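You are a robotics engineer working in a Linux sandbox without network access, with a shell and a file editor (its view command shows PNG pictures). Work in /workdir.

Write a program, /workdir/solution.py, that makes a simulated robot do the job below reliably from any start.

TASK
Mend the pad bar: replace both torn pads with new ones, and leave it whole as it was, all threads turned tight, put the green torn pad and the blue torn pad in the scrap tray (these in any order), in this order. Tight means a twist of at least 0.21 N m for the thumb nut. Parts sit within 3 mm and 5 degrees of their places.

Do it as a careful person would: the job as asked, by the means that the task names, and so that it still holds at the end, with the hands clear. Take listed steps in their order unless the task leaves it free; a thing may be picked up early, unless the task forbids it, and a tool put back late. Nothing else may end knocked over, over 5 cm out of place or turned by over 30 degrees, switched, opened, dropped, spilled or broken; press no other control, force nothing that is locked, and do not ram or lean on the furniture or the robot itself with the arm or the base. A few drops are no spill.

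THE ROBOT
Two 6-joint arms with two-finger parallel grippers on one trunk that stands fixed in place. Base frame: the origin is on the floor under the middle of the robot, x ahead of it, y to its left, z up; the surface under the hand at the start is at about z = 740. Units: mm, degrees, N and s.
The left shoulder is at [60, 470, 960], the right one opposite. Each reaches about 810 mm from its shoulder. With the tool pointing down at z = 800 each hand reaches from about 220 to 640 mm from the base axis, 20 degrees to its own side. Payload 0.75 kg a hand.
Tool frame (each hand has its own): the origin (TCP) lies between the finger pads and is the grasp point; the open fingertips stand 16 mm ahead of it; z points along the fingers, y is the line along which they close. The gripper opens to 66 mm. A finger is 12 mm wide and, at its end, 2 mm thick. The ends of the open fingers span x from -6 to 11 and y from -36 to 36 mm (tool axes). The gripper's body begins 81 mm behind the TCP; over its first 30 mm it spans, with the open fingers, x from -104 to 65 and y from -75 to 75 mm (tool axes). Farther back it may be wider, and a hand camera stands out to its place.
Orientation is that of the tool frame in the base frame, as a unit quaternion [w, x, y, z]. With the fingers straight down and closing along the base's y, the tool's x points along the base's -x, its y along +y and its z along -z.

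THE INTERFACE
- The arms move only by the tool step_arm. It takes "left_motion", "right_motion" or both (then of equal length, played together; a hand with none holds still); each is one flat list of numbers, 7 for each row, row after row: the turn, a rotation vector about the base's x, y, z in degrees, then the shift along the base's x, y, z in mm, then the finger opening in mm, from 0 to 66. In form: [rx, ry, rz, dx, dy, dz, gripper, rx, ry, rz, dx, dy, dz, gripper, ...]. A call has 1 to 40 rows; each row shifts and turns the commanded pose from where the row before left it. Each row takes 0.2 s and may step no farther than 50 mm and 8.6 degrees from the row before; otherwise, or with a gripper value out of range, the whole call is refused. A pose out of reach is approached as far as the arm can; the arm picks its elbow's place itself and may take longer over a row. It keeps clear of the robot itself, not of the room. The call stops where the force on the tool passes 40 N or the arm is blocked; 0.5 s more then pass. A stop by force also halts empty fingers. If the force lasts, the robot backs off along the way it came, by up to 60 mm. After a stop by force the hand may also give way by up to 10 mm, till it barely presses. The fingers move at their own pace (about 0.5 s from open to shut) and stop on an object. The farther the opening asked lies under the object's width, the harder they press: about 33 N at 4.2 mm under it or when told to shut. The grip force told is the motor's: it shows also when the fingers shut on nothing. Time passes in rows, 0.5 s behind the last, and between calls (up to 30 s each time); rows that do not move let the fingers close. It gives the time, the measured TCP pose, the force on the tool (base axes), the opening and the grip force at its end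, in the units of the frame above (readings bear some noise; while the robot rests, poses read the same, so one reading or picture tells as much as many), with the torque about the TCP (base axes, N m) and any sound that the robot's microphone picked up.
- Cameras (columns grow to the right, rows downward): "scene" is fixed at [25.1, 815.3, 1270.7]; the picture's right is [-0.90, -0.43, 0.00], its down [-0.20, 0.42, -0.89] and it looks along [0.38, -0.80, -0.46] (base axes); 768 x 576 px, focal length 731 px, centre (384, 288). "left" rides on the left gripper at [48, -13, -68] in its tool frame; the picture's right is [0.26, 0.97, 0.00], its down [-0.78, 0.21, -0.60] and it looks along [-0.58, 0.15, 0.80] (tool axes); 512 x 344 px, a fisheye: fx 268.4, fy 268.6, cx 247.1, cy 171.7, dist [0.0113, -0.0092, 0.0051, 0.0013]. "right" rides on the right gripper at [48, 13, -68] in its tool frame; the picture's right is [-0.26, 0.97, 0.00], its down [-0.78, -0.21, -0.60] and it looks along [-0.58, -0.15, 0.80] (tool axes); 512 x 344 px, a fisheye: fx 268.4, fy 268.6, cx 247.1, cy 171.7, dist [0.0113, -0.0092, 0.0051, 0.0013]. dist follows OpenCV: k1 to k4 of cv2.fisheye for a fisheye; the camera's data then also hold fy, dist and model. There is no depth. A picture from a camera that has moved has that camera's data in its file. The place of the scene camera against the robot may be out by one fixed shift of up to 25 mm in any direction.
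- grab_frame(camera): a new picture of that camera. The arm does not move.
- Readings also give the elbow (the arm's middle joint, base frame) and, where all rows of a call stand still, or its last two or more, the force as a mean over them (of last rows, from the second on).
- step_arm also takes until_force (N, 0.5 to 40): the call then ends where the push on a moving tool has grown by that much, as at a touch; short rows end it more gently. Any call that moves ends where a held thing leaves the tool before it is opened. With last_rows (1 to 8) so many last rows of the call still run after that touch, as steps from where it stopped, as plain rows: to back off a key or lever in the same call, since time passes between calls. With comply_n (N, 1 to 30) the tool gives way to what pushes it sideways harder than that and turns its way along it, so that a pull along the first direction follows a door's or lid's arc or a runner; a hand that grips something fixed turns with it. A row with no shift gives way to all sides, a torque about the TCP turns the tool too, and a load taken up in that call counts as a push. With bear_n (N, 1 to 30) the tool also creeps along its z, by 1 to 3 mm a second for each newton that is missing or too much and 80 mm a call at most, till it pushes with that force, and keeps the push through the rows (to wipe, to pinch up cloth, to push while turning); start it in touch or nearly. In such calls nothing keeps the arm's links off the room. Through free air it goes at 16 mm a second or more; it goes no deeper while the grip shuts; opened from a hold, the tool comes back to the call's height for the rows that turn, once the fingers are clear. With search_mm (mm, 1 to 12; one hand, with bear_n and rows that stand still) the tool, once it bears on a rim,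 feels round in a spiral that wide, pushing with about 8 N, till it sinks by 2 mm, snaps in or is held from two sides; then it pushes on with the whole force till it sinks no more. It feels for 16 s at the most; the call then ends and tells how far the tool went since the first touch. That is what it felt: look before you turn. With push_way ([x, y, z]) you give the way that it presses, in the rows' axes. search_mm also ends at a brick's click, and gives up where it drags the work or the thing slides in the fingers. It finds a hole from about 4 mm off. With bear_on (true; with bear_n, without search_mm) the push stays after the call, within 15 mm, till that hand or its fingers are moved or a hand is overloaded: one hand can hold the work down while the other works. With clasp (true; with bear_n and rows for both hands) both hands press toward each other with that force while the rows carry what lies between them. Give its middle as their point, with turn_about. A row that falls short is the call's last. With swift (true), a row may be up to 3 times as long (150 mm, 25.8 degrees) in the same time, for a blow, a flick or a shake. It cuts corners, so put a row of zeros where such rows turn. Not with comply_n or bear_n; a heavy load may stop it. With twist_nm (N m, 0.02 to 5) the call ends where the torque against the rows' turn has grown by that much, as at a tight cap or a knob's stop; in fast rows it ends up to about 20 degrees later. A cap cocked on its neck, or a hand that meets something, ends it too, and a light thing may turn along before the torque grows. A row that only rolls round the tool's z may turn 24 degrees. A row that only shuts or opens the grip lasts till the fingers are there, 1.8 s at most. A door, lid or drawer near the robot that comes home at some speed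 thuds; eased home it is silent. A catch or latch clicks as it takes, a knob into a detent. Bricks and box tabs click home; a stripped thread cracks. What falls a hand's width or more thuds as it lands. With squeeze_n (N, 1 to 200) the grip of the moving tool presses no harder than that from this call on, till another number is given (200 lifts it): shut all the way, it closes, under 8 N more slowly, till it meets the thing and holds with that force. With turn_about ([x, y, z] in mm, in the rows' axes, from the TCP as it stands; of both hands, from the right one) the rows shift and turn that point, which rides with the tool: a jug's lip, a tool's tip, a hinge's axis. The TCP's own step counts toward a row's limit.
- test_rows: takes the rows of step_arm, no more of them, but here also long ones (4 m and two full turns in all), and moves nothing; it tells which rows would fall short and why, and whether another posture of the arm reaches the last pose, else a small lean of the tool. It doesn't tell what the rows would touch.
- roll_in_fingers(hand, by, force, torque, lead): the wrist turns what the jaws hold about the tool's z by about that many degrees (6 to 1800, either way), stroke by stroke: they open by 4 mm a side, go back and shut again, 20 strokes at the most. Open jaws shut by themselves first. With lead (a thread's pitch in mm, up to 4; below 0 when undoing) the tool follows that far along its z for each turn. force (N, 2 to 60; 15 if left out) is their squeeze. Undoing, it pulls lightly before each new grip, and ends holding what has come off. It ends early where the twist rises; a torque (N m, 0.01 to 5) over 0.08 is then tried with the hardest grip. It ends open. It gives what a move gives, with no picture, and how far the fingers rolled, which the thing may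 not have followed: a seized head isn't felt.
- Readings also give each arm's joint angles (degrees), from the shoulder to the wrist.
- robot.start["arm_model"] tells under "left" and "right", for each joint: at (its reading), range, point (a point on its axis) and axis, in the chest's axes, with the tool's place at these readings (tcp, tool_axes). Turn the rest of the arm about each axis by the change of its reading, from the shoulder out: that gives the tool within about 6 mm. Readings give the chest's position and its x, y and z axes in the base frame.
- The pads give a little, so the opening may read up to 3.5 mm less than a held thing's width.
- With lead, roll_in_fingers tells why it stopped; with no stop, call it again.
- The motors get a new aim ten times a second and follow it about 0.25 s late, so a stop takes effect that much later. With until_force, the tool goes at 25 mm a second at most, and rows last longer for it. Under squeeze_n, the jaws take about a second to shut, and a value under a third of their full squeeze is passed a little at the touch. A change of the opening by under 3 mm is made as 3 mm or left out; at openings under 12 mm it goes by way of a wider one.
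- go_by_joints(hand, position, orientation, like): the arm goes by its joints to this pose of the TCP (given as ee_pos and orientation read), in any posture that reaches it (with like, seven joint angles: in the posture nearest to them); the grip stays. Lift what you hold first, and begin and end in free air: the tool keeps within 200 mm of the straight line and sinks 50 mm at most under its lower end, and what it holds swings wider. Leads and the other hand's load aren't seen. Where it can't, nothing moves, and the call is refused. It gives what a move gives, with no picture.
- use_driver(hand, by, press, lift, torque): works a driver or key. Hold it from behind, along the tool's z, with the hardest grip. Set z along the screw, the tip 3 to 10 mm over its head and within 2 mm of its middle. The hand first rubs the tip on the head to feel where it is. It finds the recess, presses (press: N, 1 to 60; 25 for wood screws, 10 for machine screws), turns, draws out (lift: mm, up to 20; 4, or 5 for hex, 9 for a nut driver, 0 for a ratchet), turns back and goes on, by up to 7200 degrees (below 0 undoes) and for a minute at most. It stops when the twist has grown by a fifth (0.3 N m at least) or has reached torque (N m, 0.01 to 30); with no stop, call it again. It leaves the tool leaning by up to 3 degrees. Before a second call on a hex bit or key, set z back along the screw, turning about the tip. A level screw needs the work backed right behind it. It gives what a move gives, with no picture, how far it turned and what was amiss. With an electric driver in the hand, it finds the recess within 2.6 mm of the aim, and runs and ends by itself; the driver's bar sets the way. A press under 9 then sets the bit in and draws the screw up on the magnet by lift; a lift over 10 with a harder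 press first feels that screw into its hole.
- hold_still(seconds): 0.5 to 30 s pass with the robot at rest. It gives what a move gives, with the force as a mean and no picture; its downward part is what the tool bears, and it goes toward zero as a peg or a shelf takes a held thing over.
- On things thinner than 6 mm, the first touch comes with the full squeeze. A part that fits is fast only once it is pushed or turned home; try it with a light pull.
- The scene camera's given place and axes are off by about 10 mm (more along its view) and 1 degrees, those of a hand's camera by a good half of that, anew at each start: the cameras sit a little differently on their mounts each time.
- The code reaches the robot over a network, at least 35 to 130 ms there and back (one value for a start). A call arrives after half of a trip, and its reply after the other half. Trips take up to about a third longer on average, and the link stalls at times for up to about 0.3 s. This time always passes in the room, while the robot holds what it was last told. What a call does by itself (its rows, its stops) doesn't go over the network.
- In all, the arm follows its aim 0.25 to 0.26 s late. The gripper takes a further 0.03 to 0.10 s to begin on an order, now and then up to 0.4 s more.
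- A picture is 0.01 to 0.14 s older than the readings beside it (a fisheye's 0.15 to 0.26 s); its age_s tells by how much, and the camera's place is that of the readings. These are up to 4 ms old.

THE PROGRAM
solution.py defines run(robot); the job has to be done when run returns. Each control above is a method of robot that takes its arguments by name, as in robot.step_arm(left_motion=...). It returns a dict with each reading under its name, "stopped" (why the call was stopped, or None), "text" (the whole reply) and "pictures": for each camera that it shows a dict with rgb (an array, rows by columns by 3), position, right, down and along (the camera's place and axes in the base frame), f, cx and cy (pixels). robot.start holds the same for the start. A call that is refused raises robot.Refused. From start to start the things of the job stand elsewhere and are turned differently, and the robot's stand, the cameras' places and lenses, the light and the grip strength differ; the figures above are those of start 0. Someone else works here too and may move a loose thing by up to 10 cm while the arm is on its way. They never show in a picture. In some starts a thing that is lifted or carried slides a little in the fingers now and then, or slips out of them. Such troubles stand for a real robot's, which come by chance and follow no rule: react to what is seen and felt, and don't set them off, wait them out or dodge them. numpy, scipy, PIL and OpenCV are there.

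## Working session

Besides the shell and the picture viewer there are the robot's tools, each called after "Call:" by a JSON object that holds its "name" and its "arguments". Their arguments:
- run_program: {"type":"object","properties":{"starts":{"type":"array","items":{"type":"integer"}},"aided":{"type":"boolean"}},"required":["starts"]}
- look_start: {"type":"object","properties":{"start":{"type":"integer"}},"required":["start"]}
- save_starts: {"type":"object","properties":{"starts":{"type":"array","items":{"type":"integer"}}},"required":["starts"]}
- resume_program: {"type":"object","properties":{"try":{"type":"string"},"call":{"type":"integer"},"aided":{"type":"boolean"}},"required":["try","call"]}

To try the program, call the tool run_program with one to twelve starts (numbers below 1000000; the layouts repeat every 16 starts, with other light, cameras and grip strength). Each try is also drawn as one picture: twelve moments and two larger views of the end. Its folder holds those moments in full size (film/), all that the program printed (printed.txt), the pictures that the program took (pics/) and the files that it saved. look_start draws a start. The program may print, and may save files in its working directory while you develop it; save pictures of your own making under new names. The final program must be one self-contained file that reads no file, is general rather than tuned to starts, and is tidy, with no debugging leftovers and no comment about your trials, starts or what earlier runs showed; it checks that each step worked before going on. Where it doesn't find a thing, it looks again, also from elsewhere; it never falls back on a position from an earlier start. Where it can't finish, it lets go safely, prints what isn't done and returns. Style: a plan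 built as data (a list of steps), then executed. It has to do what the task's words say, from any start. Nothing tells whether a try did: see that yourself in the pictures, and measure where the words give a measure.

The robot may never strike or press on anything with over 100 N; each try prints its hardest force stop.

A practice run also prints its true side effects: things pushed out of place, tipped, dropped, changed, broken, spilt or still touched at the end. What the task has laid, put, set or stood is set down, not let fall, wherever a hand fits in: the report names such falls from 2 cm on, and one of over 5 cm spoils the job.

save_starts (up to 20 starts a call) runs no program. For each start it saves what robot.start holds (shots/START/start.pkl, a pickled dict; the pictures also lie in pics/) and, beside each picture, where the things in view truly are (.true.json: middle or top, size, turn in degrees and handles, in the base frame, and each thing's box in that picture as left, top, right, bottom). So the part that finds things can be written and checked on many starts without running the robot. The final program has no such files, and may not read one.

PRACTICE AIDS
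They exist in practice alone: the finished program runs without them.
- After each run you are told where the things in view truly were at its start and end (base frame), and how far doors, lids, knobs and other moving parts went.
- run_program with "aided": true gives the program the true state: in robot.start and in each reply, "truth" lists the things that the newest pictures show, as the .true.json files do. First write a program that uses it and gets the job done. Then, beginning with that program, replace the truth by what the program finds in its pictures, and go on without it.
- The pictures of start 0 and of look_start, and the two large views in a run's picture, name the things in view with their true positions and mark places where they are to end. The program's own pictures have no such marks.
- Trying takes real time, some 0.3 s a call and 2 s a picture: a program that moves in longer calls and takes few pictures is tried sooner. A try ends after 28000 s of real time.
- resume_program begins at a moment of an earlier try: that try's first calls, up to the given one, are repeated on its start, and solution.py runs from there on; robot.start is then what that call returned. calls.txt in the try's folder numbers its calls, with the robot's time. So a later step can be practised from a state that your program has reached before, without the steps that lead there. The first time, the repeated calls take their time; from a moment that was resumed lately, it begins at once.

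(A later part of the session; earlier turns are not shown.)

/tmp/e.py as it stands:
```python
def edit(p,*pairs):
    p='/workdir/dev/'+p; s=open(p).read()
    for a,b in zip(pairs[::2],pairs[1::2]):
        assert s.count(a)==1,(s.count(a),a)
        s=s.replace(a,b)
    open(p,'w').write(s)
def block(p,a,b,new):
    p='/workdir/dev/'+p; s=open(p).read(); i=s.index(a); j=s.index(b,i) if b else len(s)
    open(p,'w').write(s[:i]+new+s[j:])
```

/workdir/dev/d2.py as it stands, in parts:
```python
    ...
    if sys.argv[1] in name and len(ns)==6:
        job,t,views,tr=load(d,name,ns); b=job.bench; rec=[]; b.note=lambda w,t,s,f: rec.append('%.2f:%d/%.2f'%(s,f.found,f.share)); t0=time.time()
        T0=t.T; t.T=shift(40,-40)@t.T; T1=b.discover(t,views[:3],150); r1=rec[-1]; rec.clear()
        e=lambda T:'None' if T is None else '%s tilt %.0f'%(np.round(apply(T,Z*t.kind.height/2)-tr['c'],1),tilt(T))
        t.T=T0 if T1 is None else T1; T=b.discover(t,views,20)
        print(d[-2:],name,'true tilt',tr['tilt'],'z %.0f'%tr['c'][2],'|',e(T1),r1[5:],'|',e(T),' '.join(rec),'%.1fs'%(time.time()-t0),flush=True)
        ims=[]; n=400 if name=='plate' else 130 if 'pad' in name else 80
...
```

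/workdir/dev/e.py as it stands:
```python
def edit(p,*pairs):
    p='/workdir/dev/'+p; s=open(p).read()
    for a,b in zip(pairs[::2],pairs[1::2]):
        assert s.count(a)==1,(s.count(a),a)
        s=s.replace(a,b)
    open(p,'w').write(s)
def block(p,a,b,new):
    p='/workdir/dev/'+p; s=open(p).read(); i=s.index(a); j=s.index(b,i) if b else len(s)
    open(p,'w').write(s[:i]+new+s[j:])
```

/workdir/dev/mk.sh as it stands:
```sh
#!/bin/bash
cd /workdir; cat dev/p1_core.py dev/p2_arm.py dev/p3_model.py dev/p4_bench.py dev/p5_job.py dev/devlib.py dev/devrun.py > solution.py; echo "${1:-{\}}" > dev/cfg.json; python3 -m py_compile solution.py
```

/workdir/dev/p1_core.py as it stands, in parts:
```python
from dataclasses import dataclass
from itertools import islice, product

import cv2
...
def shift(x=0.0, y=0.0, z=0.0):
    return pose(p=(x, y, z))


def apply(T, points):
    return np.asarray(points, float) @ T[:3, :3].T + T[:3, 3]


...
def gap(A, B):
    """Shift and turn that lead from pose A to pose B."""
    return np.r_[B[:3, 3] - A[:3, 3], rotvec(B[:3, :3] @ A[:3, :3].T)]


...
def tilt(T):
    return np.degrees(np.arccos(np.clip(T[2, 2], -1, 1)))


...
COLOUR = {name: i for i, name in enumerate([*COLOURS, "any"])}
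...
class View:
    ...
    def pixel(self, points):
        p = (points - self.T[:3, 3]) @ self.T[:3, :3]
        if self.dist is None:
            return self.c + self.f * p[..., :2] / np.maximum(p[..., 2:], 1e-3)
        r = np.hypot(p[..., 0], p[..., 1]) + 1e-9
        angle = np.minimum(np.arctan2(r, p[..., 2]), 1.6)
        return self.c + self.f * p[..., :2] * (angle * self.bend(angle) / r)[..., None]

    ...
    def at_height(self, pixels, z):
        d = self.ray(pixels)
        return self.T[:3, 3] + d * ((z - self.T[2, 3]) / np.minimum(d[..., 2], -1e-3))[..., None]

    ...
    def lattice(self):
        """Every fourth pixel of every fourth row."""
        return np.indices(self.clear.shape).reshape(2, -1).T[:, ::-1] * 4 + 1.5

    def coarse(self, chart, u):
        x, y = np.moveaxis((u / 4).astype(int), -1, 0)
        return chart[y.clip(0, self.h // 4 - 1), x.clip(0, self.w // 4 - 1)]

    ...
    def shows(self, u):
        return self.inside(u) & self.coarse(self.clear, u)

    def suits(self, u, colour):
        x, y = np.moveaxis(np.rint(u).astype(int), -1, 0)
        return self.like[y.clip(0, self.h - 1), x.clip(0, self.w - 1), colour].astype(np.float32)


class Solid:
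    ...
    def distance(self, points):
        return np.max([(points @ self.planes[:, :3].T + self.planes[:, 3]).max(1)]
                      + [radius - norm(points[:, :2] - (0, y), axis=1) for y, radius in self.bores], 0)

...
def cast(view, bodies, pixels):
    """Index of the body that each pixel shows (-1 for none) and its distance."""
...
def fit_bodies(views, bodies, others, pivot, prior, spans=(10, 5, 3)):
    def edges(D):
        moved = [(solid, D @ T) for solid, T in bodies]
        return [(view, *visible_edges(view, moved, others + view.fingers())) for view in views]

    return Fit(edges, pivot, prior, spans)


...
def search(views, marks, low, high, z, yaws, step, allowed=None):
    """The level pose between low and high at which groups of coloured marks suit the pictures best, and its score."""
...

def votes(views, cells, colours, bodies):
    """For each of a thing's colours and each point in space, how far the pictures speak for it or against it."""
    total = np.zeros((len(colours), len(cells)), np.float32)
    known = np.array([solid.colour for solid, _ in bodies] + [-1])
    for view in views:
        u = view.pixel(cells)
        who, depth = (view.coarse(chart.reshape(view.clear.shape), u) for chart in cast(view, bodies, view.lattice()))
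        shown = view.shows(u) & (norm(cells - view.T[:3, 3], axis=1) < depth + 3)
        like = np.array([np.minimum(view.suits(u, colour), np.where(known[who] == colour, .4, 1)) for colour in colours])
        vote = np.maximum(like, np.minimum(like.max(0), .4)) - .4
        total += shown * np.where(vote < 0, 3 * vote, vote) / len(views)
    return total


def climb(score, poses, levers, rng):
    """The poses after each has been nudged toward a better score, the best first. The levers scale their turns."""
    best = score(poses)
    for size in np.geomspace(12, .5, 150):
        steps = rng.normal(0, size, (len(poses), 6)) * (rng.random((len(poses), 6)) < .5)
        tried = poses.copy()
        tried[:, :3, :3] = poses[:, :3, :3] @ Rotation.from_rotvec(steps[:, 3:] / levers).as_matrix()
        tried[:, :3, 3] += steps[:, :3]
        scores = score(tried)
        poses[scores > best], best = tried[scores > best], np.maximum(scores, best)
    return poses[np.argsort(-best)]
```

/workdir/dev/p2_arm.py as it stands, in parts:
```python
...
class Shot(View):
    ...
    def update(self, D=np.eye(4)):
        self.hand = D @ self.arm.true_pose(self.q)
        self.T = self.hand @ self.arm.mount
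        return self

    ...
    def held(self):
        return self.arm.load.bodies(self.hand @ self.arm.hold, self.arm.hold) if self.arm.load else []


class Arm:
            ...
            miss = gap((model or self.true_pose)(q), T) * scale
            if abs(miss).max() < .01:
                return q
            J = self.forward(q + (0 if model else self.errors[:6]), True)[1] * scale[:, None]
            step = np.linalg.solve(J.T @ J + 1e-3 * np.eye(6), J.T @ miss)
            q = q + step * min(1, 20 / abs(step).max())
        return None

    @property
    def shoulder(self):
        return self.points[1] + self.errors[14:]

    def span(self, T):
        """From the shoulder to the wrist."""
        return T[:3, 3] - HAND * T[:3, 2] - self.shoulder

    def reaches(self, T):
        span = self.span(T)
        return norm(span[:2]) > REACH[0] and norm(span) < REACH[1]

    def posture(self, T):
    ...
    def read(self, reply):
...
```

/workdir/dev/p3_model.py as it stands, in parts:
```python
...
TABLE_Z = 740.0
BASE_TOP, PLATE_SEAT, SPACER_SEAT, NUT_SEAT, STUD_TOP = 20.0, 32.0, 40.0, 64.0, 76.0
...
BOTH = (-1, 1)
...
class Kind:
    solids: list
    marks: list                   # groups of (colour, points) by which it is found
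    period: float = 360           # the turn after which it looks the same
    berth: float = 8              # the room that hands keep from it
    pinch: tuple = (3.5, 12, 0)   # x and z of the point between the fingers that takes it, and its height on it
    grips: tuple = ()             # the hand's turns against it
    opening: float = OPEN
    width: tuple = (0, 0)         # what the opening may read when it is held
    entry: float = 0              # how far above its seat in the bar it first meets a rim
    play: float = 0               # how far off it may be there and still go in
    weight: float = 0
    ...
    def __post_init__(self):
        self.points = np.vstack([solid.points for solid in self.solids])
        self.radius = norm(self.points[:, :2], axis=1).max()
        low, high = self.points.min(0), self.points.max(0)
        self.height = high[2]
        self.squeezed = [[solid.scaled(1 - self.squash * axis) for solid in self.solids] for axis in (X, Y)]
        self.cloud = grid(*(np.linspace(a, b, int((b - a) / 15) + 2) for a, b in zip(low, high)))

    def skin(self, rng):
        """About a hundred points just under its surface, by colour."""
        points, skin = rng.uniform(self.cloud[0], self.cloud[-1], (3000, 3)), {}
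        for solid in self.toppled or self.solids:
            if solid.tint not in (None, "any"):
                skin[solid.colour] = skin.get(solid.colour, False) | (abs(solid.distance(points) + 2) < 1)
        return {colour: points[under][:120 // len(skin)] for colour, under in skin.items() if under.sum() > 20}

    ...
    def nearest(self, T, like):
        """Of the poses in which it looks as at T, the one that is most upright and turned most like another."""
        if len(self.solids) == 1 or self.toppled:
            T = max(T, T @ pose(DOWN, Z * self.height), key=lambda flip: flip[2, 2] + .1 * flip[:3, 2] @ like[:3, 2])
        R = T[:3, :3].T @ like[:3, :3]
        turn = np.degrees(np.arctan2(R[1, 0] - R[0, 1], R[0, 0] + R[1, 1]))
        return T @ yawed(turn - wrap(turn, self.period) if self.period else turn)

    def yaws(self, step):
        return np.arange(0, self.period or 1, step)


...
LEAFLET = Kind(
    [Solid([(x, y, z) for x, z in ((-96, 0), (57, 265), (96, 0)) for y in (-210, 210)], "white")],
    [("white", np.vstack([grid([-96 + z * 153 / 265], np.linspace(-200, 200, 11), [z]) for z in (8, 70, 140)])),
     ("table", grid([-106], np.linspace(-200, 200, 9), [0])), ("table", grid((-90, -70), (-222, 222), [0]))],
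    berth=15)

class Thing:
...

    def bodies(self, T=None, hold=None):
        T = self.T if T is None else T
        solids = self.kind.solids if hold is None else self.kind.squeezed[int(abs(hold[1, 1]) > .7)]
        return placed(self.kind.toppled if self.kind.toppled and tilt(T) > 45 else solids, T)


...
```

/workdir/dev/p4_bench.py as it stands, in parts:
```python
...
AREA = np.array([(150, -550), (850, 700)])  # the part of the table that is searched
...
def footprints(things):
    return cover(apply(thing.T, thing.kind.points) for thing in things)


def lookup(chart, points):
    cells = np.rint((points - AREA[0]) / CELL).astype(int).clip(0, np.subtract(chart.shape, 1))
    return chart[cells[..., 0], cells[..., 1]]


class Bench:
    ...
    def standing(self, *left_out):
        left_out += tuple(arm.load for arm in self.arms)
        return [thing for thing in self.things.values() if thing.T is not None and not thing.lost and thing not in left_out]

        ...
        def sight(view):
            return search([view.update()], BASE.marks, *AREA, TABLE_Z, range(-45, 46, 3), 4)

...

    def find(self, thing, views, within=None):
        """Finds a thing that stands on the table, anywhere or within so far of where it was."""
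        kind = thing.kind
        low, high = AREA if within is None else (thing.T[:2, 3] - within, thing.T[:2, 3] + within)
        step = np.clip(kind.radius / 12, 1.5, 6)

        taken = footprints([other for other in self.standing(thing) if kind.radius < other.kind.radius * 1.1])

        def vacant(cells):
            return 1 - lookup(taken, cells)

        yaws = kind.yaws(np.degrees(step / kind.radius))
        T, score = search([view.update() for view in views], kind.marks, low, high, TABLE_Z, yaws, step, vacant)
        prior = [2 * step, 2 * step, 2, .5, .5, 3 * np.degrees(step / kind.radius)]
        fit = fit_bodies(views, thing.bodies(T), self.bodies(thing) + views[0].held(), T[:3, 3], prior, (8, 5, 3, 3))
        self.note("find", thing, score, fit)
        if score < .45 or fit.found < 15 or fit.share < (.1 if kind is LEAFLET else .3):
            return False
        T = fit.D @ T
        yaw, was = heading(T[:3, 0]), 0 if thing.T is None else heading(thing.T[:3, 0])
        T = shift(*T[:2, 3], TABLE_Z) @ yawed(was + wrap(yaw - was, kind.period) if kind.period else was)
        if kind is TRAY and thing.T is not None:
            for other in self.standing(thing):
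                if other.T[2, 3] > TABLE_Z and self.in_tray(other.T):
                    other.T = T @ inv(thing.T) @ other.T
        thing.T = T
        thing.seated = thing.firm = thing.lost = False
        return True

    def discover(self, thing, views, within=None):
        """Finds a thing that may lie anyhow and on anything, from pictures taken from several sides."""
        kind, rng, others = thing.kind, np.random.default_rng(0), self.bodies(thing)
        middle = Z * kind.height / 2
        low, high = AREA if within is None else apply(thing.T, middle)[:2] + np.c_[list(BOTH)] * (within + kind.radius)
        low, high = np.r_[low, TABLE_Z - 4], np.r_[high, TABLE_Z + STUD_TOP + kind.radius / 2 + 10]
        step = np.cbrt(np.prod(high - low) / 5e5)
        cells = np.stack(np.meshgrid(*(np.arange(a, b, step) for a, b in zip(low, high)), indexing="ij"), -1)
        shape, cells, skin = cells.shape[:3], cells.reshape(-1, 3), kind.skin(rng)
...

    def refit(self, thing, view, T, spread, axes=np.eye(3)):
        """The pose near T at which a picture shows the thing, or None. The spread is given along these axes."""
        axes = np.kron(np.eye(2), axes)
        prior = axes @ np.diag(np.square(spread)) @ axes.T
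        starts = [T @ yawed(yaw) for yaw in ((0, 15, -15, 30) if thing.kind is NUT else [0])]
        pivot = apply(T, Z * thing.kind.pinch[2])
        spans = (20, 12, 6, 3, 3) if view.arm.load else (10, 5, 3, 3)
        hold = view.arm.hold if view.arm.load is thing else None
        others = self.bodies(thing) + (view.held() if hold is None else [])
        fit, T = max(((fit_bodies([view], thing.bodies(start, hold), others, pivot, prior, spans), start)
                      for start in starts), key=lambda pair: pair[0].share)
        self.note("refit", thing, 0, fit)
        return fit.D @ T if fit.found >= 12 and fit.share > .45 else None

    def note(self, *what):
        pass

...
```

View /tmp/g_plate.png

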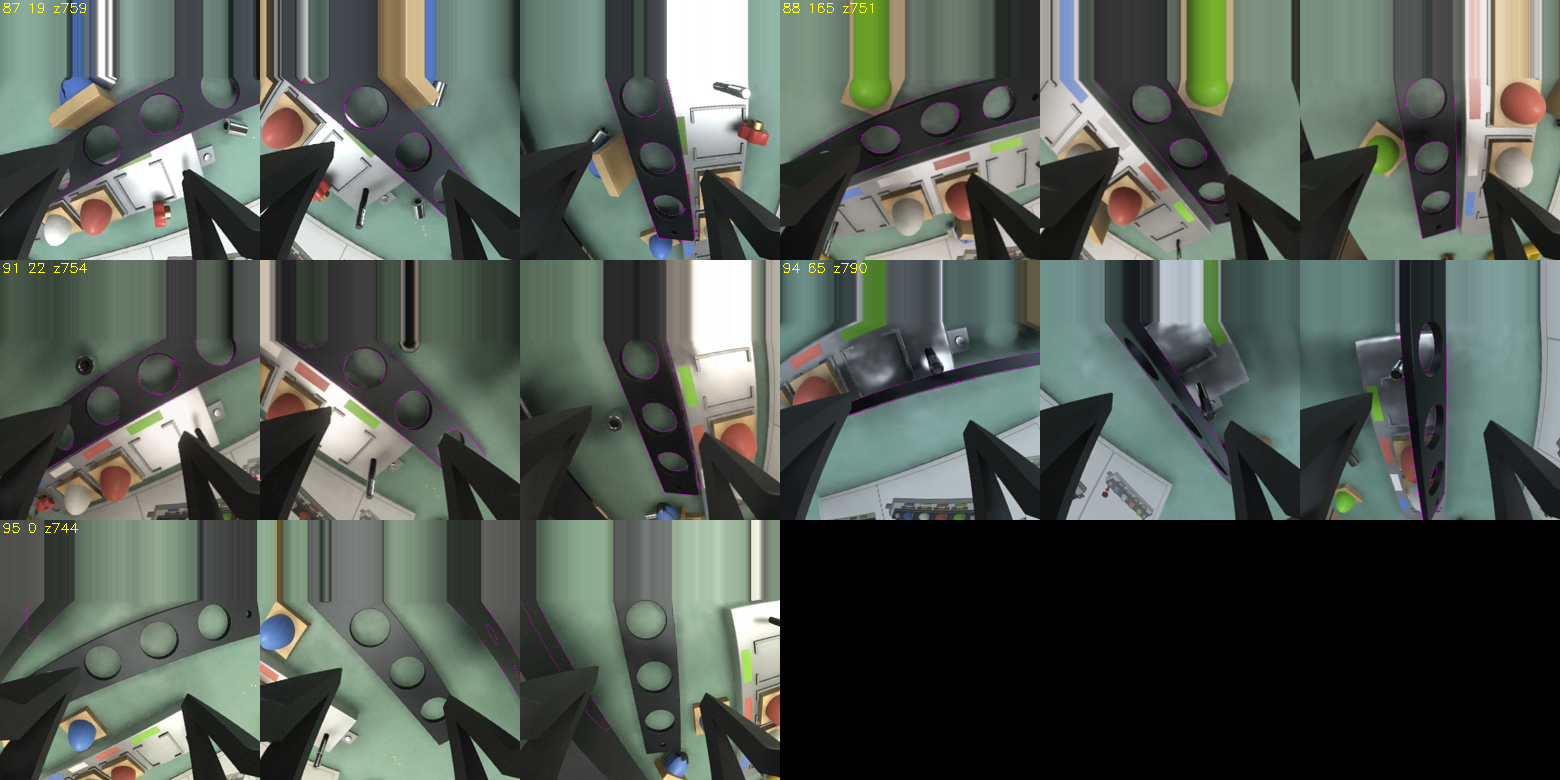

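```bash
cd /workdir; (python3 dev/d2.py pad & python3 dev/d2.py spacer > /tmp/o2; wait; cat /tmp/o2)
```

```text
87 torn green pad true tilt 0 z 763 | [ -7.5   0.2 -22.7] tilt 154 107/0.66 | None 0.10:114/0.27 0.07:89/0.21 0.06:126/0.30 0.06:53/0.12 0.07:107/0.25 0.06:114/0.27 0.00:126/0.30 6.2s
87 torn blue pad true tilt 86 z 766 | [ 0.3 -0.4  0.4] tilt 86 125/0.87 | [ 0.1 -0.1 -0.2] tilt 86 0.27:351/0.87 0.26:348/0.86 0.27:351/0.87 0.23:346/0.86 0.27:292/0.76 0.27:202/0.49 0.00:351/0.87 6.6s
88 torn green pad true tilt 0 z 763 | [-0.1 -4.8  4.7] tilt 78 43/0.43 | [-1.  -0.8  1.8] tilt 0 0.12:100/0.28 0.11:58/0.17 0.07:77/0.23 0.10:46/0.13 0.06:296/0.87 0.09:83/0.23 0.00:296/0.87 5.2s
88 torn blue pad true tilt 93 z 763 | [ 1.4 -1.  -3. ] tilt 93 103/0.59 | [ 0.  -0.4  1.8] tilt 92 0.25:214/0.53 0.22:218/0.54 0.18:218/0.53 0.21:219/0.54 0.18:219/0.54 0.19:206/0.50 0.00:219/0.54 6.3s
90 torn green pad true tilt 0 z 763 | [-1.  -1.   2.8] tilt 5 220/0.99 | [-0.9 -0.5  2.2] tilt 4 0.11:143/0.32 0.05:424/0.80 0.07:166/0.35 0.05:174/0.37 0.06:312/0.80 -0.03:90/0.21 0.00:424/0.80 6.6s
90 torn blue pad true tilt 0 z 771 | None 31/0.38 | None 0.01:0/0.00 0.02:15/0.28 0.01:17/0.29 0.01:0/0.00 0.02:0/0.00 0.02:0/0.00 0.00:17/0.29 4.8s
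91 torn green pad true tilt 0 z 763 | None 54/0.31 | None 0.14:93/0.20 0.14:80/0.18 0.11:108/0.25 0.13:113/0.27 0.12:47/0.11 0.06:111/0.26 0.00:113/0.27 7.2s
91 torn blue pad true tilt 114 z 757 | [ 0.  -0.8  2. ] tilt 113 76/0.93 | [-0.1 -0.6  1.6] tilt 113 0.17:284/0.83 0.20:284/0.83 0.20:286/0.84 0.13:282/0.83 0.19:288/0.84 0.16:273/0.79 0.00:288/0.84 6.2s
94 torn green pad true tilt 114 z 757 | None 43/0.38 | None 0.13:49/0.13 0.14:25/0.07 0.20:43/0.11 0.10:44/0.12 0.18:27/0.08 0.10:39/0.10 0.00:49/0.13 5.9s
94 torn blue pad true tilt 0 z 763 | [129.4  58.   -2.1] tilt 165 31/0.49 | [145.5  73.9  -3.8] tilt 115 0.07:106/0.91 0.07:19/0.14 0.06:47/0.36 0.06:21/0.18 0.05:108/0.92 0.06:106/0.91 0.00:108/0.92 6.2s
95 torn green pad true tilt 0 z 763 | [0.9 1.5 1.8] tilt 95 68/0.40 | None 0.15:97/0.28 0.15:73/0.23 0.07:34/0.11 0.14:99/0.28 0.14:100/0.30 0.04:42/0.13 0.00:100/0.30 5.6s
95 torn blue pad true tilt 114 z 757 | [ 1.1  4.1 -0.9] tilt 110 26/0.49 | [0.4 1.1 0.3] tilt 113 0.13:223/0.78 0.12:222/0.78 0.10:213/0.74 0.11:224/0.79 0.12:89/0.32 0.12:221/0.78 0.00:224/0.79 5.5s
87 left spacer true tilt 90 z 749 | [153.9  36.4  45.2] tilt 82 40/0.51 | [143.2  24.6  18.2] tilt 69 0.22:34/0.37 0.22:35/0.38 0.22:34/0.39 0.22:43/0.43 0.22:28/0.32 0.22:42/0.47 0.00:42/0.47 5.6s
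87 right spacer true tilt 110 z 752 | [ 22.8 -22.2   5.9] tilt 54 22/0.41 | [ 21.5 -24.   -4.1] tilt 81 0.33:37/0.37 0.31:43/0.39 0.30:40/0.40 0.33:43/0.42 0.30:16/0.11 0.31:33/0.28 0.00:43/0.42 5.5s
88 left spacer true tilt 0 z 752 | None 10/0.30 | [ 0.9 -0.3  1.7] tilt 3 0.20:146/0.79 0.15:146/0.79 0.14:144/0.78 0.15:135/0.73 0.09:144/0.80 0.10:143/0.78 0.00:146/0.79 4.8s
88 right spacer true tilt 90 z 749 | [6.1 2.6 2.8] tilt 21 34/0.52 | None 0.28:33/0.22 0.27:23/0.18 0.26:26/0.35 0.28:28/0.19 0.28:48/0.31 0.28:35/0.27 0.00:48/0.31 5.8s
90 left spacer true tilt 0 z 752 | [   4.6 -176.6   17. ] tilt 78 19/0.54 | [   4.6 -176.    16.1] tilt 71 0.16:15/0.31 0.16:22/0.47 0.16:19/0.37 0.16:25/0.48 0.16:17/0.32 0.16:21/0.40 0.00:25/0.48 5.4s
90 right spacer true tilt 90 z 781 | [-19.7  -2.4 -17.3] tilt 77 39/0.56 | [-19.6   1.  -18. ] tilt 77 0.31:43/0.29 0.31:49/0.30 0.31:74/0.46 0.31:82/0.53 0.30:55/0.36 0.31:50/0.30 0.00:82/0.53 5.5s
91 left spacer true tilt 0 z 752 | None 16/0.28 | [ 52.1 -18.3   9.8] tilt 85 0.31:66/0.45 0.31:64/0.52 0.31:60/0.70 0.31:60/0.42 0.31:57/0.47 0.32:37/0.69 0.00:60/0.70 6.3s
91 right spacer true tilt 90 z 749 | [160.   24.6  14.9] tilt 85 27/0.43 | [129.5  63.   19.6] tilt 88 0.27:21/0.26 0.27:14/0.45 0.27:30/0.46 0.27:8/0.28 0.27:29/0.35 0.27:0/0.00 0.00:30/0.46 6.4s
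94 left spacer true tilt 90 z 749 | [ 93.1 171.2   2.6] tilt 99 27/0.50 | [ 91.7 171.    5.2] tilt 81 0.31:28/0.33 0.31:30/0.33 0.31:50/0.51 0.31:43/0.49 0.31:44/0.47 0.31:19/0.23 0.00:50/0.51 5.9s
94 right spacer true tilt 90 z 749 | None 23/0.38 | [ 62.6 -10.6  16.2] tilt 94 0.28:62/0.49 0.28:32/0.28 0.29:67/0.52 0.29:31/0.31 0.28:39/0.36 0.29:49/0.40 0.00:67/0.52 6.0s
95 left spacer true tilt 0 z 752 | [-100.8  -36.1    0.8] tilt 84 16/0.41 | None 0.25:16/0.22 0.24:29/0.33 0.24:32/0.40 0.24:12/0.15 0.25:8/0.11 0.25:23/0.26 0.00:32/0.40 5.9s
95 right spacer true tilt 90 z 749 | [64.3 59.5 14.5] tilt 67 26/0.41 | [ 62.3 120.3  15. ] tilt 84 0.28:37/0.43 0.29:44/0.43 0.29:53/0.50 0.29:28/0.27 0.29:34/0.35 0.29:53/0.55 0.00:53/0.55 6.0s
```

```bash
cd /workdir; cat > /tmp/ed.py <<'E'
exec(open('/workdir/dev/e.py').read())
block('p1_core.py','def votes(','def climb','''def votes(view, cells, colours, bodies, bare):
    """For each of a thing's colours and each point in space, how far a picture speaks for it or against it.

    What suits the known bodies says nothing, nor does what lies beyond the table. bare tells where that reaches.
    """
    pixels, u = view.lattice(), view.pixel(cells)
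    who, depth = cast(view, bodies, pixels)
    known = np.array([solid.colour for solid, _ in bodies] + [COLOUR["table"]])[who]
    known[(who < 0) & (bare(view.at_height(pixels, TABLE_Z)[:, :2]) == 0)] = COLOUR["any"]
    like = np.array([view.suits(u, colour) for colour in colours])
    like = np.minimum(like, np.maximum(1.1 - view.suits(u, view.coarse(known, u)), .4))
    vote = np.maximum(like, np.minimum(like.max(0), .4)) - .4
    return (view.shows(u) & (norm(cells - view.T[:3, 3], axis=1) < view.coarse(depth, u) + 3)) * np.minimum(vote, 3 * vote)


''')
edit('p1_core.py','''        return chart[y.clip(0, self.h // 4 - 1), x.clip(0, self.w // 4 - 1)]''','''        return chart.reshape(self.clear.shape)[y.clip(0, self.h // 4 - 1), x.clip(0, self.w // 4 - 1)]''')
edit('p3_model.py','''            if solid.tint not in (None, "any"):
                skin[solid.colour] = skin.get(solid.colour, False) | (abs(solid.distance(points) + 2) < 1)
''','''            colour = COLOUR["black"] if solid.tint == "any" else solid.colour
            skin[colour] = skin.get(colour, False) | (abs(solid.distance(points) + 2) < 1)
''')
block('p4_bench.py','    def discover(','    def refit','''    def guesses(self, thing, views, low, high):
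        """Poses in which the thing's colours suit the pictures: a few upright ones, and a few turned anyhow."""
        kind, rng = thing.kind, np.random.default_rng(0)
        low, high = np.r_[low, TABLE_Z - 4], np.r_[high, TABLE_Z + STUD_TOP + kind.radius / 2 + 10]
        step = np.cbrt(np.prod(high - low) / 5e5)
        cells = np.stack(np.meshgrid(*(np.arange(a, b, step) for a, b in zip(low, high)), indexing="ij"), -1)
        shape, cells, skin, middle = cells.shape[:3], cells.reshape(-1, 3), kind.skin(rng), Z * kind.height / 2
        tallies = sum(votes(view, cells, skin, self.bodies(thing), partial(lookup, self.floor)) for view in views) / len(views)
        tallies[:, cells[:, 2] < TABLE_Z - step / 2] = -1
        odds, size = np.maximum(tallies.max(0), 1e-3).astype(float) ** 4, kind.cloud[-1] - middle

        def score(poses):
            total = -poses[:, 2, 3] / 500
            for tally, points in zip(tallies, skin.values()):
                at = np.rint(((points - middle) @ poses[:, :3, :3].transpose(0, 2, 1) + poses[:, None, :3, 3] - low) / step)
                total += tally[np.ravel_multi_index(np.moveaxis(at.astype(int), -1, 0), shape, mode="clip")].mean(1) / len(skin)
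            return total

        for tipping in (0, 1):
            poses = np.tile(np.eye(4), (12000, 1, 1))
            poses[:, :3, :3] = Rotation.from_quat(rng.normal(size=(len(poses), 4)) * (tipping, tipping, 1, 1)).as_matrix()
            poses[:, :3, 3] = rng.choice(cells, len(poses), p=odds / odds.sum())
            turns = np.array([tipping, tipping, 1]) / np.sqrt(size @ size - size ** 2)
            poses = climb(score, poses[np.argsort(-score(poses))[:200]], turns, rng) @ shift(*-middle)
            for _ in range(4):
                for T in poses[:1]:
                    yield kind.nearest(T, thing.T)
                    poses = poses[[norm(gap(T, kind.nearest(other, T)) / np.repeat([5, 15], 3)) > 1 for other in poses]]

    def discover(self, thing, views, within=None):
        """The pose of a thing that may lie anyhow and on anything, from pictures taken from several sides, or None."""
        kind, views, best = thing.kind, [view.update() for view in views], (0, None)
        low, high = AREA if within is None else thing.middle[:2] + np.c_[list(BOTH)] * (within + kind.radius)
        for T in [self.sight(thing, views, low, high)[0], *self.guesses(thing, views, low, high)]:
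            turn, upright = 3 + 150 / kind.radius, tilt(T) < .1
            prior = [3, 3, 3, 1, 1, turn] if upright else [3, 3, 3, turn, turn, turn]
            fit = fit_bodies(views, thing.bodies(T), self.bodies(thing), apply(T, Z * kind.height / 2), prior, (6, 4, 3, 3))
            self.note("  guess", thing, tilt(T), fit)
            merit = fit.found * fit.share ** 2 * (1.3 if upright else 1)
            if fit.found >= 15 and fit.share > .4 and merit > best[0]:
                best = merit, fit.D @ T
        return best[1]

''')
edit('p1_core.py','def climb(score, poses, levers, rng):','def climb(score, poses, turns, rng):','The levers scale their turns."""','A nudge of 1 mm goes with these turns."""','steps[:, 3:] / levers','steps[:, 3:] * turns','from dataclasses import dataclass\n','from dataclasses import dataclass\nfrom functools import partial\n')
edit('p3_model.py','''    def bodies(self, T=None''','''    @property
    def middle(self):
        return apply(self.T, Z * self.kind.height / 2)

    def bodies(self, T=None''','''        return np.arange(0, self.period or 1, step)''','''        return np.arange(-self.period / 2, self.period / 2 or 1, step)''',
'''    berth=15)''','''    period=100, berth=15)''','# the turn after which it looks the same','# the range of turns that can be told apart, or in which it stands')
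block('p4_bench.py','    def find(self','        self.note("find"','''    def sight(self, thing, views, low, high):
        """The pose between low and high in which a thing that stands on the table suits the pictures best, and its score."""
        kind = thing.kind
        taken = footprints([other for other in self.standing(thing) if kind.radius < other.kind.radius * 1.1])
        return search([view.update() for view in views], kind.marks, low, high, TABLE_Z,
                      kind.yaws(np.degrees(kind.grain / kind.radius)), kind.grain, lambda cells: 1 - lookup(taken, cells))

    def find(self, thing, views, within=None):
        """Finds a thing that stands on the table, anywhere or within so far of where it was."""
        kind = thing.kind
        T, score = self.sight(thing, views, *(AREA if within is None else (thing.T[:2, 3] - within, thing.T[:2, 3] + within)))
        prior = [2 * kind.grain, 2 * kind.grain, 2, .5, .5, 3 * np.degrees(kind.grain / kind.radius)]
        fit = fit_bodies(views, thing.bodies(T), self.bodies(thing) + views[0].held(), T[:3, 3], prior, (8, 5, 3, 3))
''')
edit('p4_bench.py','fit.share < (.1 if kind is LEAFLET else .3)','fit.share < .3')
edit('p3_model.py','''        self.height = high[2]
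''','''        self.height, self.grain = high[2], np.clip(self.radius / 12, 1.5, 6)
''')
E
python3 /tmp/ed.py; sed -i "s/rec.append('%.2f:%d\/%.2f'%(s,f.found,f.share))/rec.append('%.0f:%d\/%.2f'%(s,f.found,f.share))/; s/r1=rec\[-1\]; //; s/e(T1),r1\[5:\]/e(T1)/" dev/d2.py; (python3 dev/d2.py pad > /tmp/o1; python3 dev/d2.py plate >>/tmp/o1)  & (python3 dev/d2.py spacer > /tmp/o2;python3 dev/d2.py nut >> /tmp/o2); wait; cat /tmp/o1 /tmp/o2 | sed 's/true tilt/t/; s/  */ /g'
```

```text
87 torn green pad t 0 z 763 | [-0.6 -0.3 1.5] tilt 0 | [-0.6 -0.2 1. ] tilt 1 0:403/0.80 0:403/0.80 0:401/0.80 0:407/0.81 0:162/0.33 91:107/0.25 106:143/0.33 94:118/0.26 88:110/0.26 6.9s
87 torn blue pad t 86 z 766 | [ 0.3 -0.4 0.1] tilt 86 | [ 0.1 -0.1 -0.2] tilt 86 0:38/0.11 0:52/0.14 0:65/0.18 0:25/0.07 0:71/0.20 90:349/0.86 89:350/0.86 85:348/0.86 88:211/0.53 9.0s
88 torn green pad t 0 z 763 | [-0.2 0.7 1. ] tilt 0 | [-1. -0.8 1.7] tilt 0 0:294/0.87 0:293/0.87 0:301/0.88 0:295/0.88 0:128/0.37 84:68/0.19 11:295/0.87 95:99/0.28 5:296/0.88 7.9s
88 torn blue pad t 93 z 763 | [ 1.9 -1.2 -5.4] tilt 94 | [ 1.7 -0.6 -2.7] tilt 92 0:22/0.08 0:60/0.20 0:20/0.07 0:68/0.22 0:39/0.13 90:225/0.57 82:71/0.18 89:125/0.31 75:80/0.22 5.9s
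90 torn green pad t 0 z 763 | [-1.2 0.3 2.8] tilt 1 | [-0.5 -0.1 2.1] tilt 2 0:417/0.79 0:418/0.79 0:421/0.80 0:427/0.80 0:433/0.81 92:113/0.27 9:412/0.78 8:424/0.80 8:420/0.79 7.8s
90 torn blue pad t 0 z 771 | [-0.3 1.3 -0.1] tilt 0 | [-0.2 -0.1 0.9] tilt 1 0:345/0.87 0:344/0.87 0:344/0.87 0:345/0.87 0:135/0.35 106:64/0.19 87:75/0.23 16:340/0.86 111:66/0.21 7.2s
91 torn green pad t 0 z 763 | [-0.8 -1.1 -0.3] tilt 0 | [-0.5 -1. 0.7] tilt 0 0:435/0.86 0:442/0.88 0:439/0.87 0:441/0.88 0:164/0.33 101:154/0.35 84:110/0.26 91:112/0.27 89:102/0.24 6.7s
91 torn blue pad t 114 z 757 | [ 0.1 -0.8 2.2] tilt 113 | [-0.1 -0.7 1.6] tilt 113 0:24/0.07 0:81/0.23 0:78/0.22 0:37/0.11 0:20/0.06 116:286/0.84 124:76/0.23 123:282/0.83 115:68/0.20 8.2s
94 torn green pad t 114 z 757 | [ 0.2 -1. -0.3] tilt 114 | [ 0. -1.2 1. ] tilt 113 0:17/0.04 0:21/0.05 0:124/0.30 0:46/0.11 0:24/0.06 116:320/0.84 120:105/0.27 113:322/0.85 108:98/0.25 6.9s
94 torn blue pad t 0 z 763 | [-1.3 1.4 0.8] tilt 0 | [-0.4 0.7 1.8] tilt 0 0:305/0.81 0:307/0.81 0:137/0.36 0:304/0.81 0:123/0.33 6:308/0.82 3:304/0.80 9:302/0.80 5:303/0.80 7.1s
95 torn green pad t 0 z 763 | [-0.4 0.6 -1.3] tilt 0 | [-0.7 0.4 -1.1] tilt 0 0:350/0.87 0:346/0.86 0:352/0.88 0:343/0.85 0:341/0.85 103:128/0.38 109:117/0.35 100:45/0.13 97:109/0.32 7.3s
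95 torn blue pad t 114 z 757 | None | None 0:21/0.07 0:0/0.00 0:0/0.00 0:0/0.00 0:0/0.00 109:0/0.00 112:0/0.00 113:0/0.00 112:0/0.00 6.0s
87 plate t 19 z 759 | [-0.4 0.1 -0.6] tilt 19 | [-0.5 0.5 0.3] tilt 19 0:547/0.50 0:538/0.49 0:537/0.49 0:575/0.52 0:553/0.50 27:1264/0.85 17:1262/0.85 34:1257/0.85 34:1257/0.85 10.2s
88 plate t 165 z 751 | [-1.1 0.2 -0.2] tilt 17 | [-0.6 0.2 -0.2] tilt 15 0:844/0.57 0:848/0.58 0:868/0.59 0:782/0.53 0:778/0.53 5:1190/0.83 15:1189/0.83 15:1189/0.83 15:1189/0.83 8.5s
91 plate t 22 z 754 | [ 0.3 -0.1 -1.5] tilt 17 | [0.4 0.1 0.5] tilt 18 0:648/0.41 0:723/0.48 0:723/0.47 0:839/0.54 0:573/0.39 5:1157/0.73 1:1125/0.73 21:1129/0.73 24:1134/0.73 8.7s
94 plate t 65 z 790 | [-5.3 16.3 -2.3] tilt 78 | [-5.3 1.4 -1.5] tilt 78 0:55/0.07 0:0/0.00 0:0/0.00 0:0/0.00 0:0/0.00 76:790/0.67 71:748/0.61 71:748/0.61 71:748/0.61 8.6s
95 plate t 0 z 744 | [0.2 0.2 0.7] tilt 0 | [0.5 0. 1.1] tilt 0 0:1109/0.91 0:1107/0.91 0:860/0.82 0:934/0.81 0:929/0.81 2:1107/0.91 2:1107/0.91 2:1107/0.91 2:1107/0.91 9.3s
87 left spacer t 90 z 749 | [154.4 31.1 42.1] tilt 78 | [154.9 20.6 36. ] tilt 74 0:33/0.24 0:41/0.32 0:48/0.37 0:44/0.33 74:63/0.70 55:62/0.65 21:49/0.37 92:53/0.51 6.3s
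87 right spacer t 110 z 752 | [ 0.5 3.8 -3.8] tilt 0 | None 0:8/0.07 0:51/0.33 0:49/0.31 0:13/0.08 0:12/0.08 9:58/0.36 9:58/0.36 9:58/0.36 9:58/0.36 7.5s
88 left spacer t 0 z 752 | [-0.1 -0.7 0.4] tilt 0 | [ 0.4 -0.7 1.6] tilt 0 0:147/0.79 0:151/0.82 0:156/0.84 9:151/0.82 10:149/0.81 10:149/0.81 10:149/0.81 6.3s
88 right spacer t 90 z 749 | [6.7 1.9 0.9] tilt 0 | [3.5 0. 1.7] tilt 103 0:71/0.43 0:74/0.46 0:44/0.27 87:86/0.58 72:82/0.57 72:82/0.57 72:82/0.57 5.8s
90 left spacer t 0 z 752 | [-0.7 -0.6 0.8] tilt 0 | [-0.4 -0.9 0.8] tilt 0 0:121/0.95 0:123/0.95 0:114/0.95 11:114/0.95 11:114/0.95 11:114/0.95 11:114/0.95 5.1s
90 right spacer t 90 z 781 | [-1.4 3.9 -1.4] tilt 0 | None 0:17/0.16 0:0/0.00 0:0/0.00 0:0/0.00 0:0/0.00 89:0/0.00 87:21/0.19 90:0/0.00 71:0/0.00 6.0s
91 left spacer t 0 z 752 | [-0.6 -0.3 -0.1] tilt 0 | [-0.1 -0.3 -0.1] tilt 0 0:152/0.84 0:154/0.85 0:48/0.28 0:47/0.29 0:45/0.28 11:159/0.87 12:159/0.87 12:159/0.87 12:159/0.87 5.6s
91 right spacer t 90 z 749 | None | [109.7 1.7 1.2] tilt 0 0:41/0.32 0:40/0.45 0:14/0.22 0:48/0.48 0:23/0.31 90:0/0.00 85:0/0.00 84:0/0.00 87:0/0.00 5.3s
94 left spacer t 90 z 749 | [-0.7 -2.4 -1.8] tilt 52 | [-0.3 -0.1 1.4] tilt 79 0:28/0.30 0:32/0.33 15:32/0.36 80:75/0.57 60:67/0.50 79:72/0.54 5.8s
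94 right spacer t 90 z 749 | [-0.7 4.2 -2. ] tilt 0 | [0.3 4.8 2.7] tilt 79 0:46/0.35 0:54/0.43 0:43/0.32 58:58/0.65 30:39/0.30 26:50/0.40 26:50/0.40 5.8s
95 left spacer t 0 z 752 | [-0.8 0.8 -0.3] tilt 0 | [-0.5 0.8 -0.2] tilt 0 0:159/0.95 0:161/0.96 0:157/0.94 11:159/0.95 11:159/0.95 11:159/0.95 11:159/0.95 6.2s
95 right spacer t 90 z 749 | [231.5 188.1 49.9] tilt 90 | [222.8 196.1 44.4] tilt 71 0:13/0.30 0:13/0.36 0:18/0.50 0:9/0.23 91:18/0.43 72:19/0.59 62:17/0.50 55:24/0.52 5.4s
87 left nut t 0 z 749 | [0.4 0.3 2.9] tilt 0 | [0.5 0.3 2.7] tilt 0 0:207/0.74 0:209/0.72 0:212/0.74 0:212/0.73 0:213/0.73 48:173/0.56 60:149/0.51 45:184/0.59 164:183/0.77 6.4s
87 right nut t 20 z 771 | [-0.1 -1.4 -2.1] tilt 0 | [-0.2 -0.9 -1.1] tilt 0 0:5/0.03 0:187/0.59 0:190/0.60 0:183/0.58 0:85/0.28 71:134/0.43 70:90/0.30 33:175/0.54 64:180/0.56 7.8s
88 left nut t 0 z 749 | [ 2. -0.8 -0.9] tilt 0 | [ 2. -0.7 0.8] tilt 0 0:163/0.58 0:167/0.59 0:170/0.61 0:168/0.60 0:170/0.60 52:153/0.52 62:77/0.36 53:162/0.56 22:164/0.58 6.1s
88 right nut t 90 z 756 | [-0.2 -9.2 -8.6] tilt 74 | [ 0.4 -0.2 -0.7] tilt 90 0:63/0.28 0:60/0.27 0:67/0.31 0:60/0.28 0:64/0.31 76:57/0.46 67:112/0.90 66:112/0.90 65:110/0.87 6.3s
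90 left nut t 0 z 749 | [-0.2 -0.8 1.7] tilt 0 | [ 0.2 -0.7 1.5] tilt 0 0:188/0.76 0:189/0.77 0:190/0.77 0:186/0.76 0:190/0.79 62:136/0.52 36:159/0.62 41:152/0.54 42:180/0.74 6.9s
90 right nut t 180 z 749 | [-0.1 0. -3.2] tilt 0 | [-0.4 0. -5.4] tilt 0 0:136/0.71 0:131/0.69 0:78/0.39 0:132/0.69 0:69/0.35 82:47/0.33 18:127/0.64 79:33/0.22 17:109/0.51 5.7s
91 left nut t 0 z 749 | [-0.9 -0.6 0.4] tilt 0 | [-0.6 -0.6 7.7] tilt 178 0:199/0.69 0:201/0.70 0:197/0.69 0:195/0.68 0:200/0.70 56:149/0.51 82:60/0.30 160:195/0.84 58:149/0.50 6.0s
91 right nut t 0 z 769 | [ 0.4 -0.8 6.4] tilt 177 | [ 0.4 -0.4 0.5] tilt 0 0:0/0.00 0:207/0.63 0:208/0.63 0:210/0.63 0:205/0.62 147:163/0.67 156:165/0.65 157:146/0.59 138:75/0.35 7.0s
94 left nut t 0 z 749 | [-0.1 0.6 0.6] tilt 0 | [-0.1 0.2 1.4] tilt 0 0:181/0.76 0:186/0.73 0:193/0.75 0:192/0.74 0:92/0.35 49:118/0.50 64:96/0.43 60:106/0.49 69:102/0.45 7.6s
94 right nut t 41 z 752 | [ 2.5 -1.8 -5.4] tilt 0 | [-0.7 -0.8 -1.9] tilt 0 0:116/0.49 0:87/0.36 0:109/0.43 0:127/0.50 0:118/0.48 100:48/0.30 94:73/0.33 100:57/0.38 95:45/0.26 5.4s
95 left nut t 0 z 749 | [-0.4 0.5 -0. ] tilt 0 | [-0.2 0.4 0.7] tilt 0 0:210/0.74 0:211/0.74 0:208/0.73 0:68/0.24 0:214/0.75 10:208/0.75 37:182/0.64 16:212/0.73 41:184/0.64 5.2s
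95 right nut t 0 z 769 | [-0.4 -0.7 -1. ] tilt 0 | [-0.2 -0.3 0.3] tilt 0 0:0/0.00 0:208/0.77 0:207/0.78 0:210/0.78 0:205/0.76 91:48/0.28 88:73/0.40 38:179/0.68 16:198/0.78 4.9s
```

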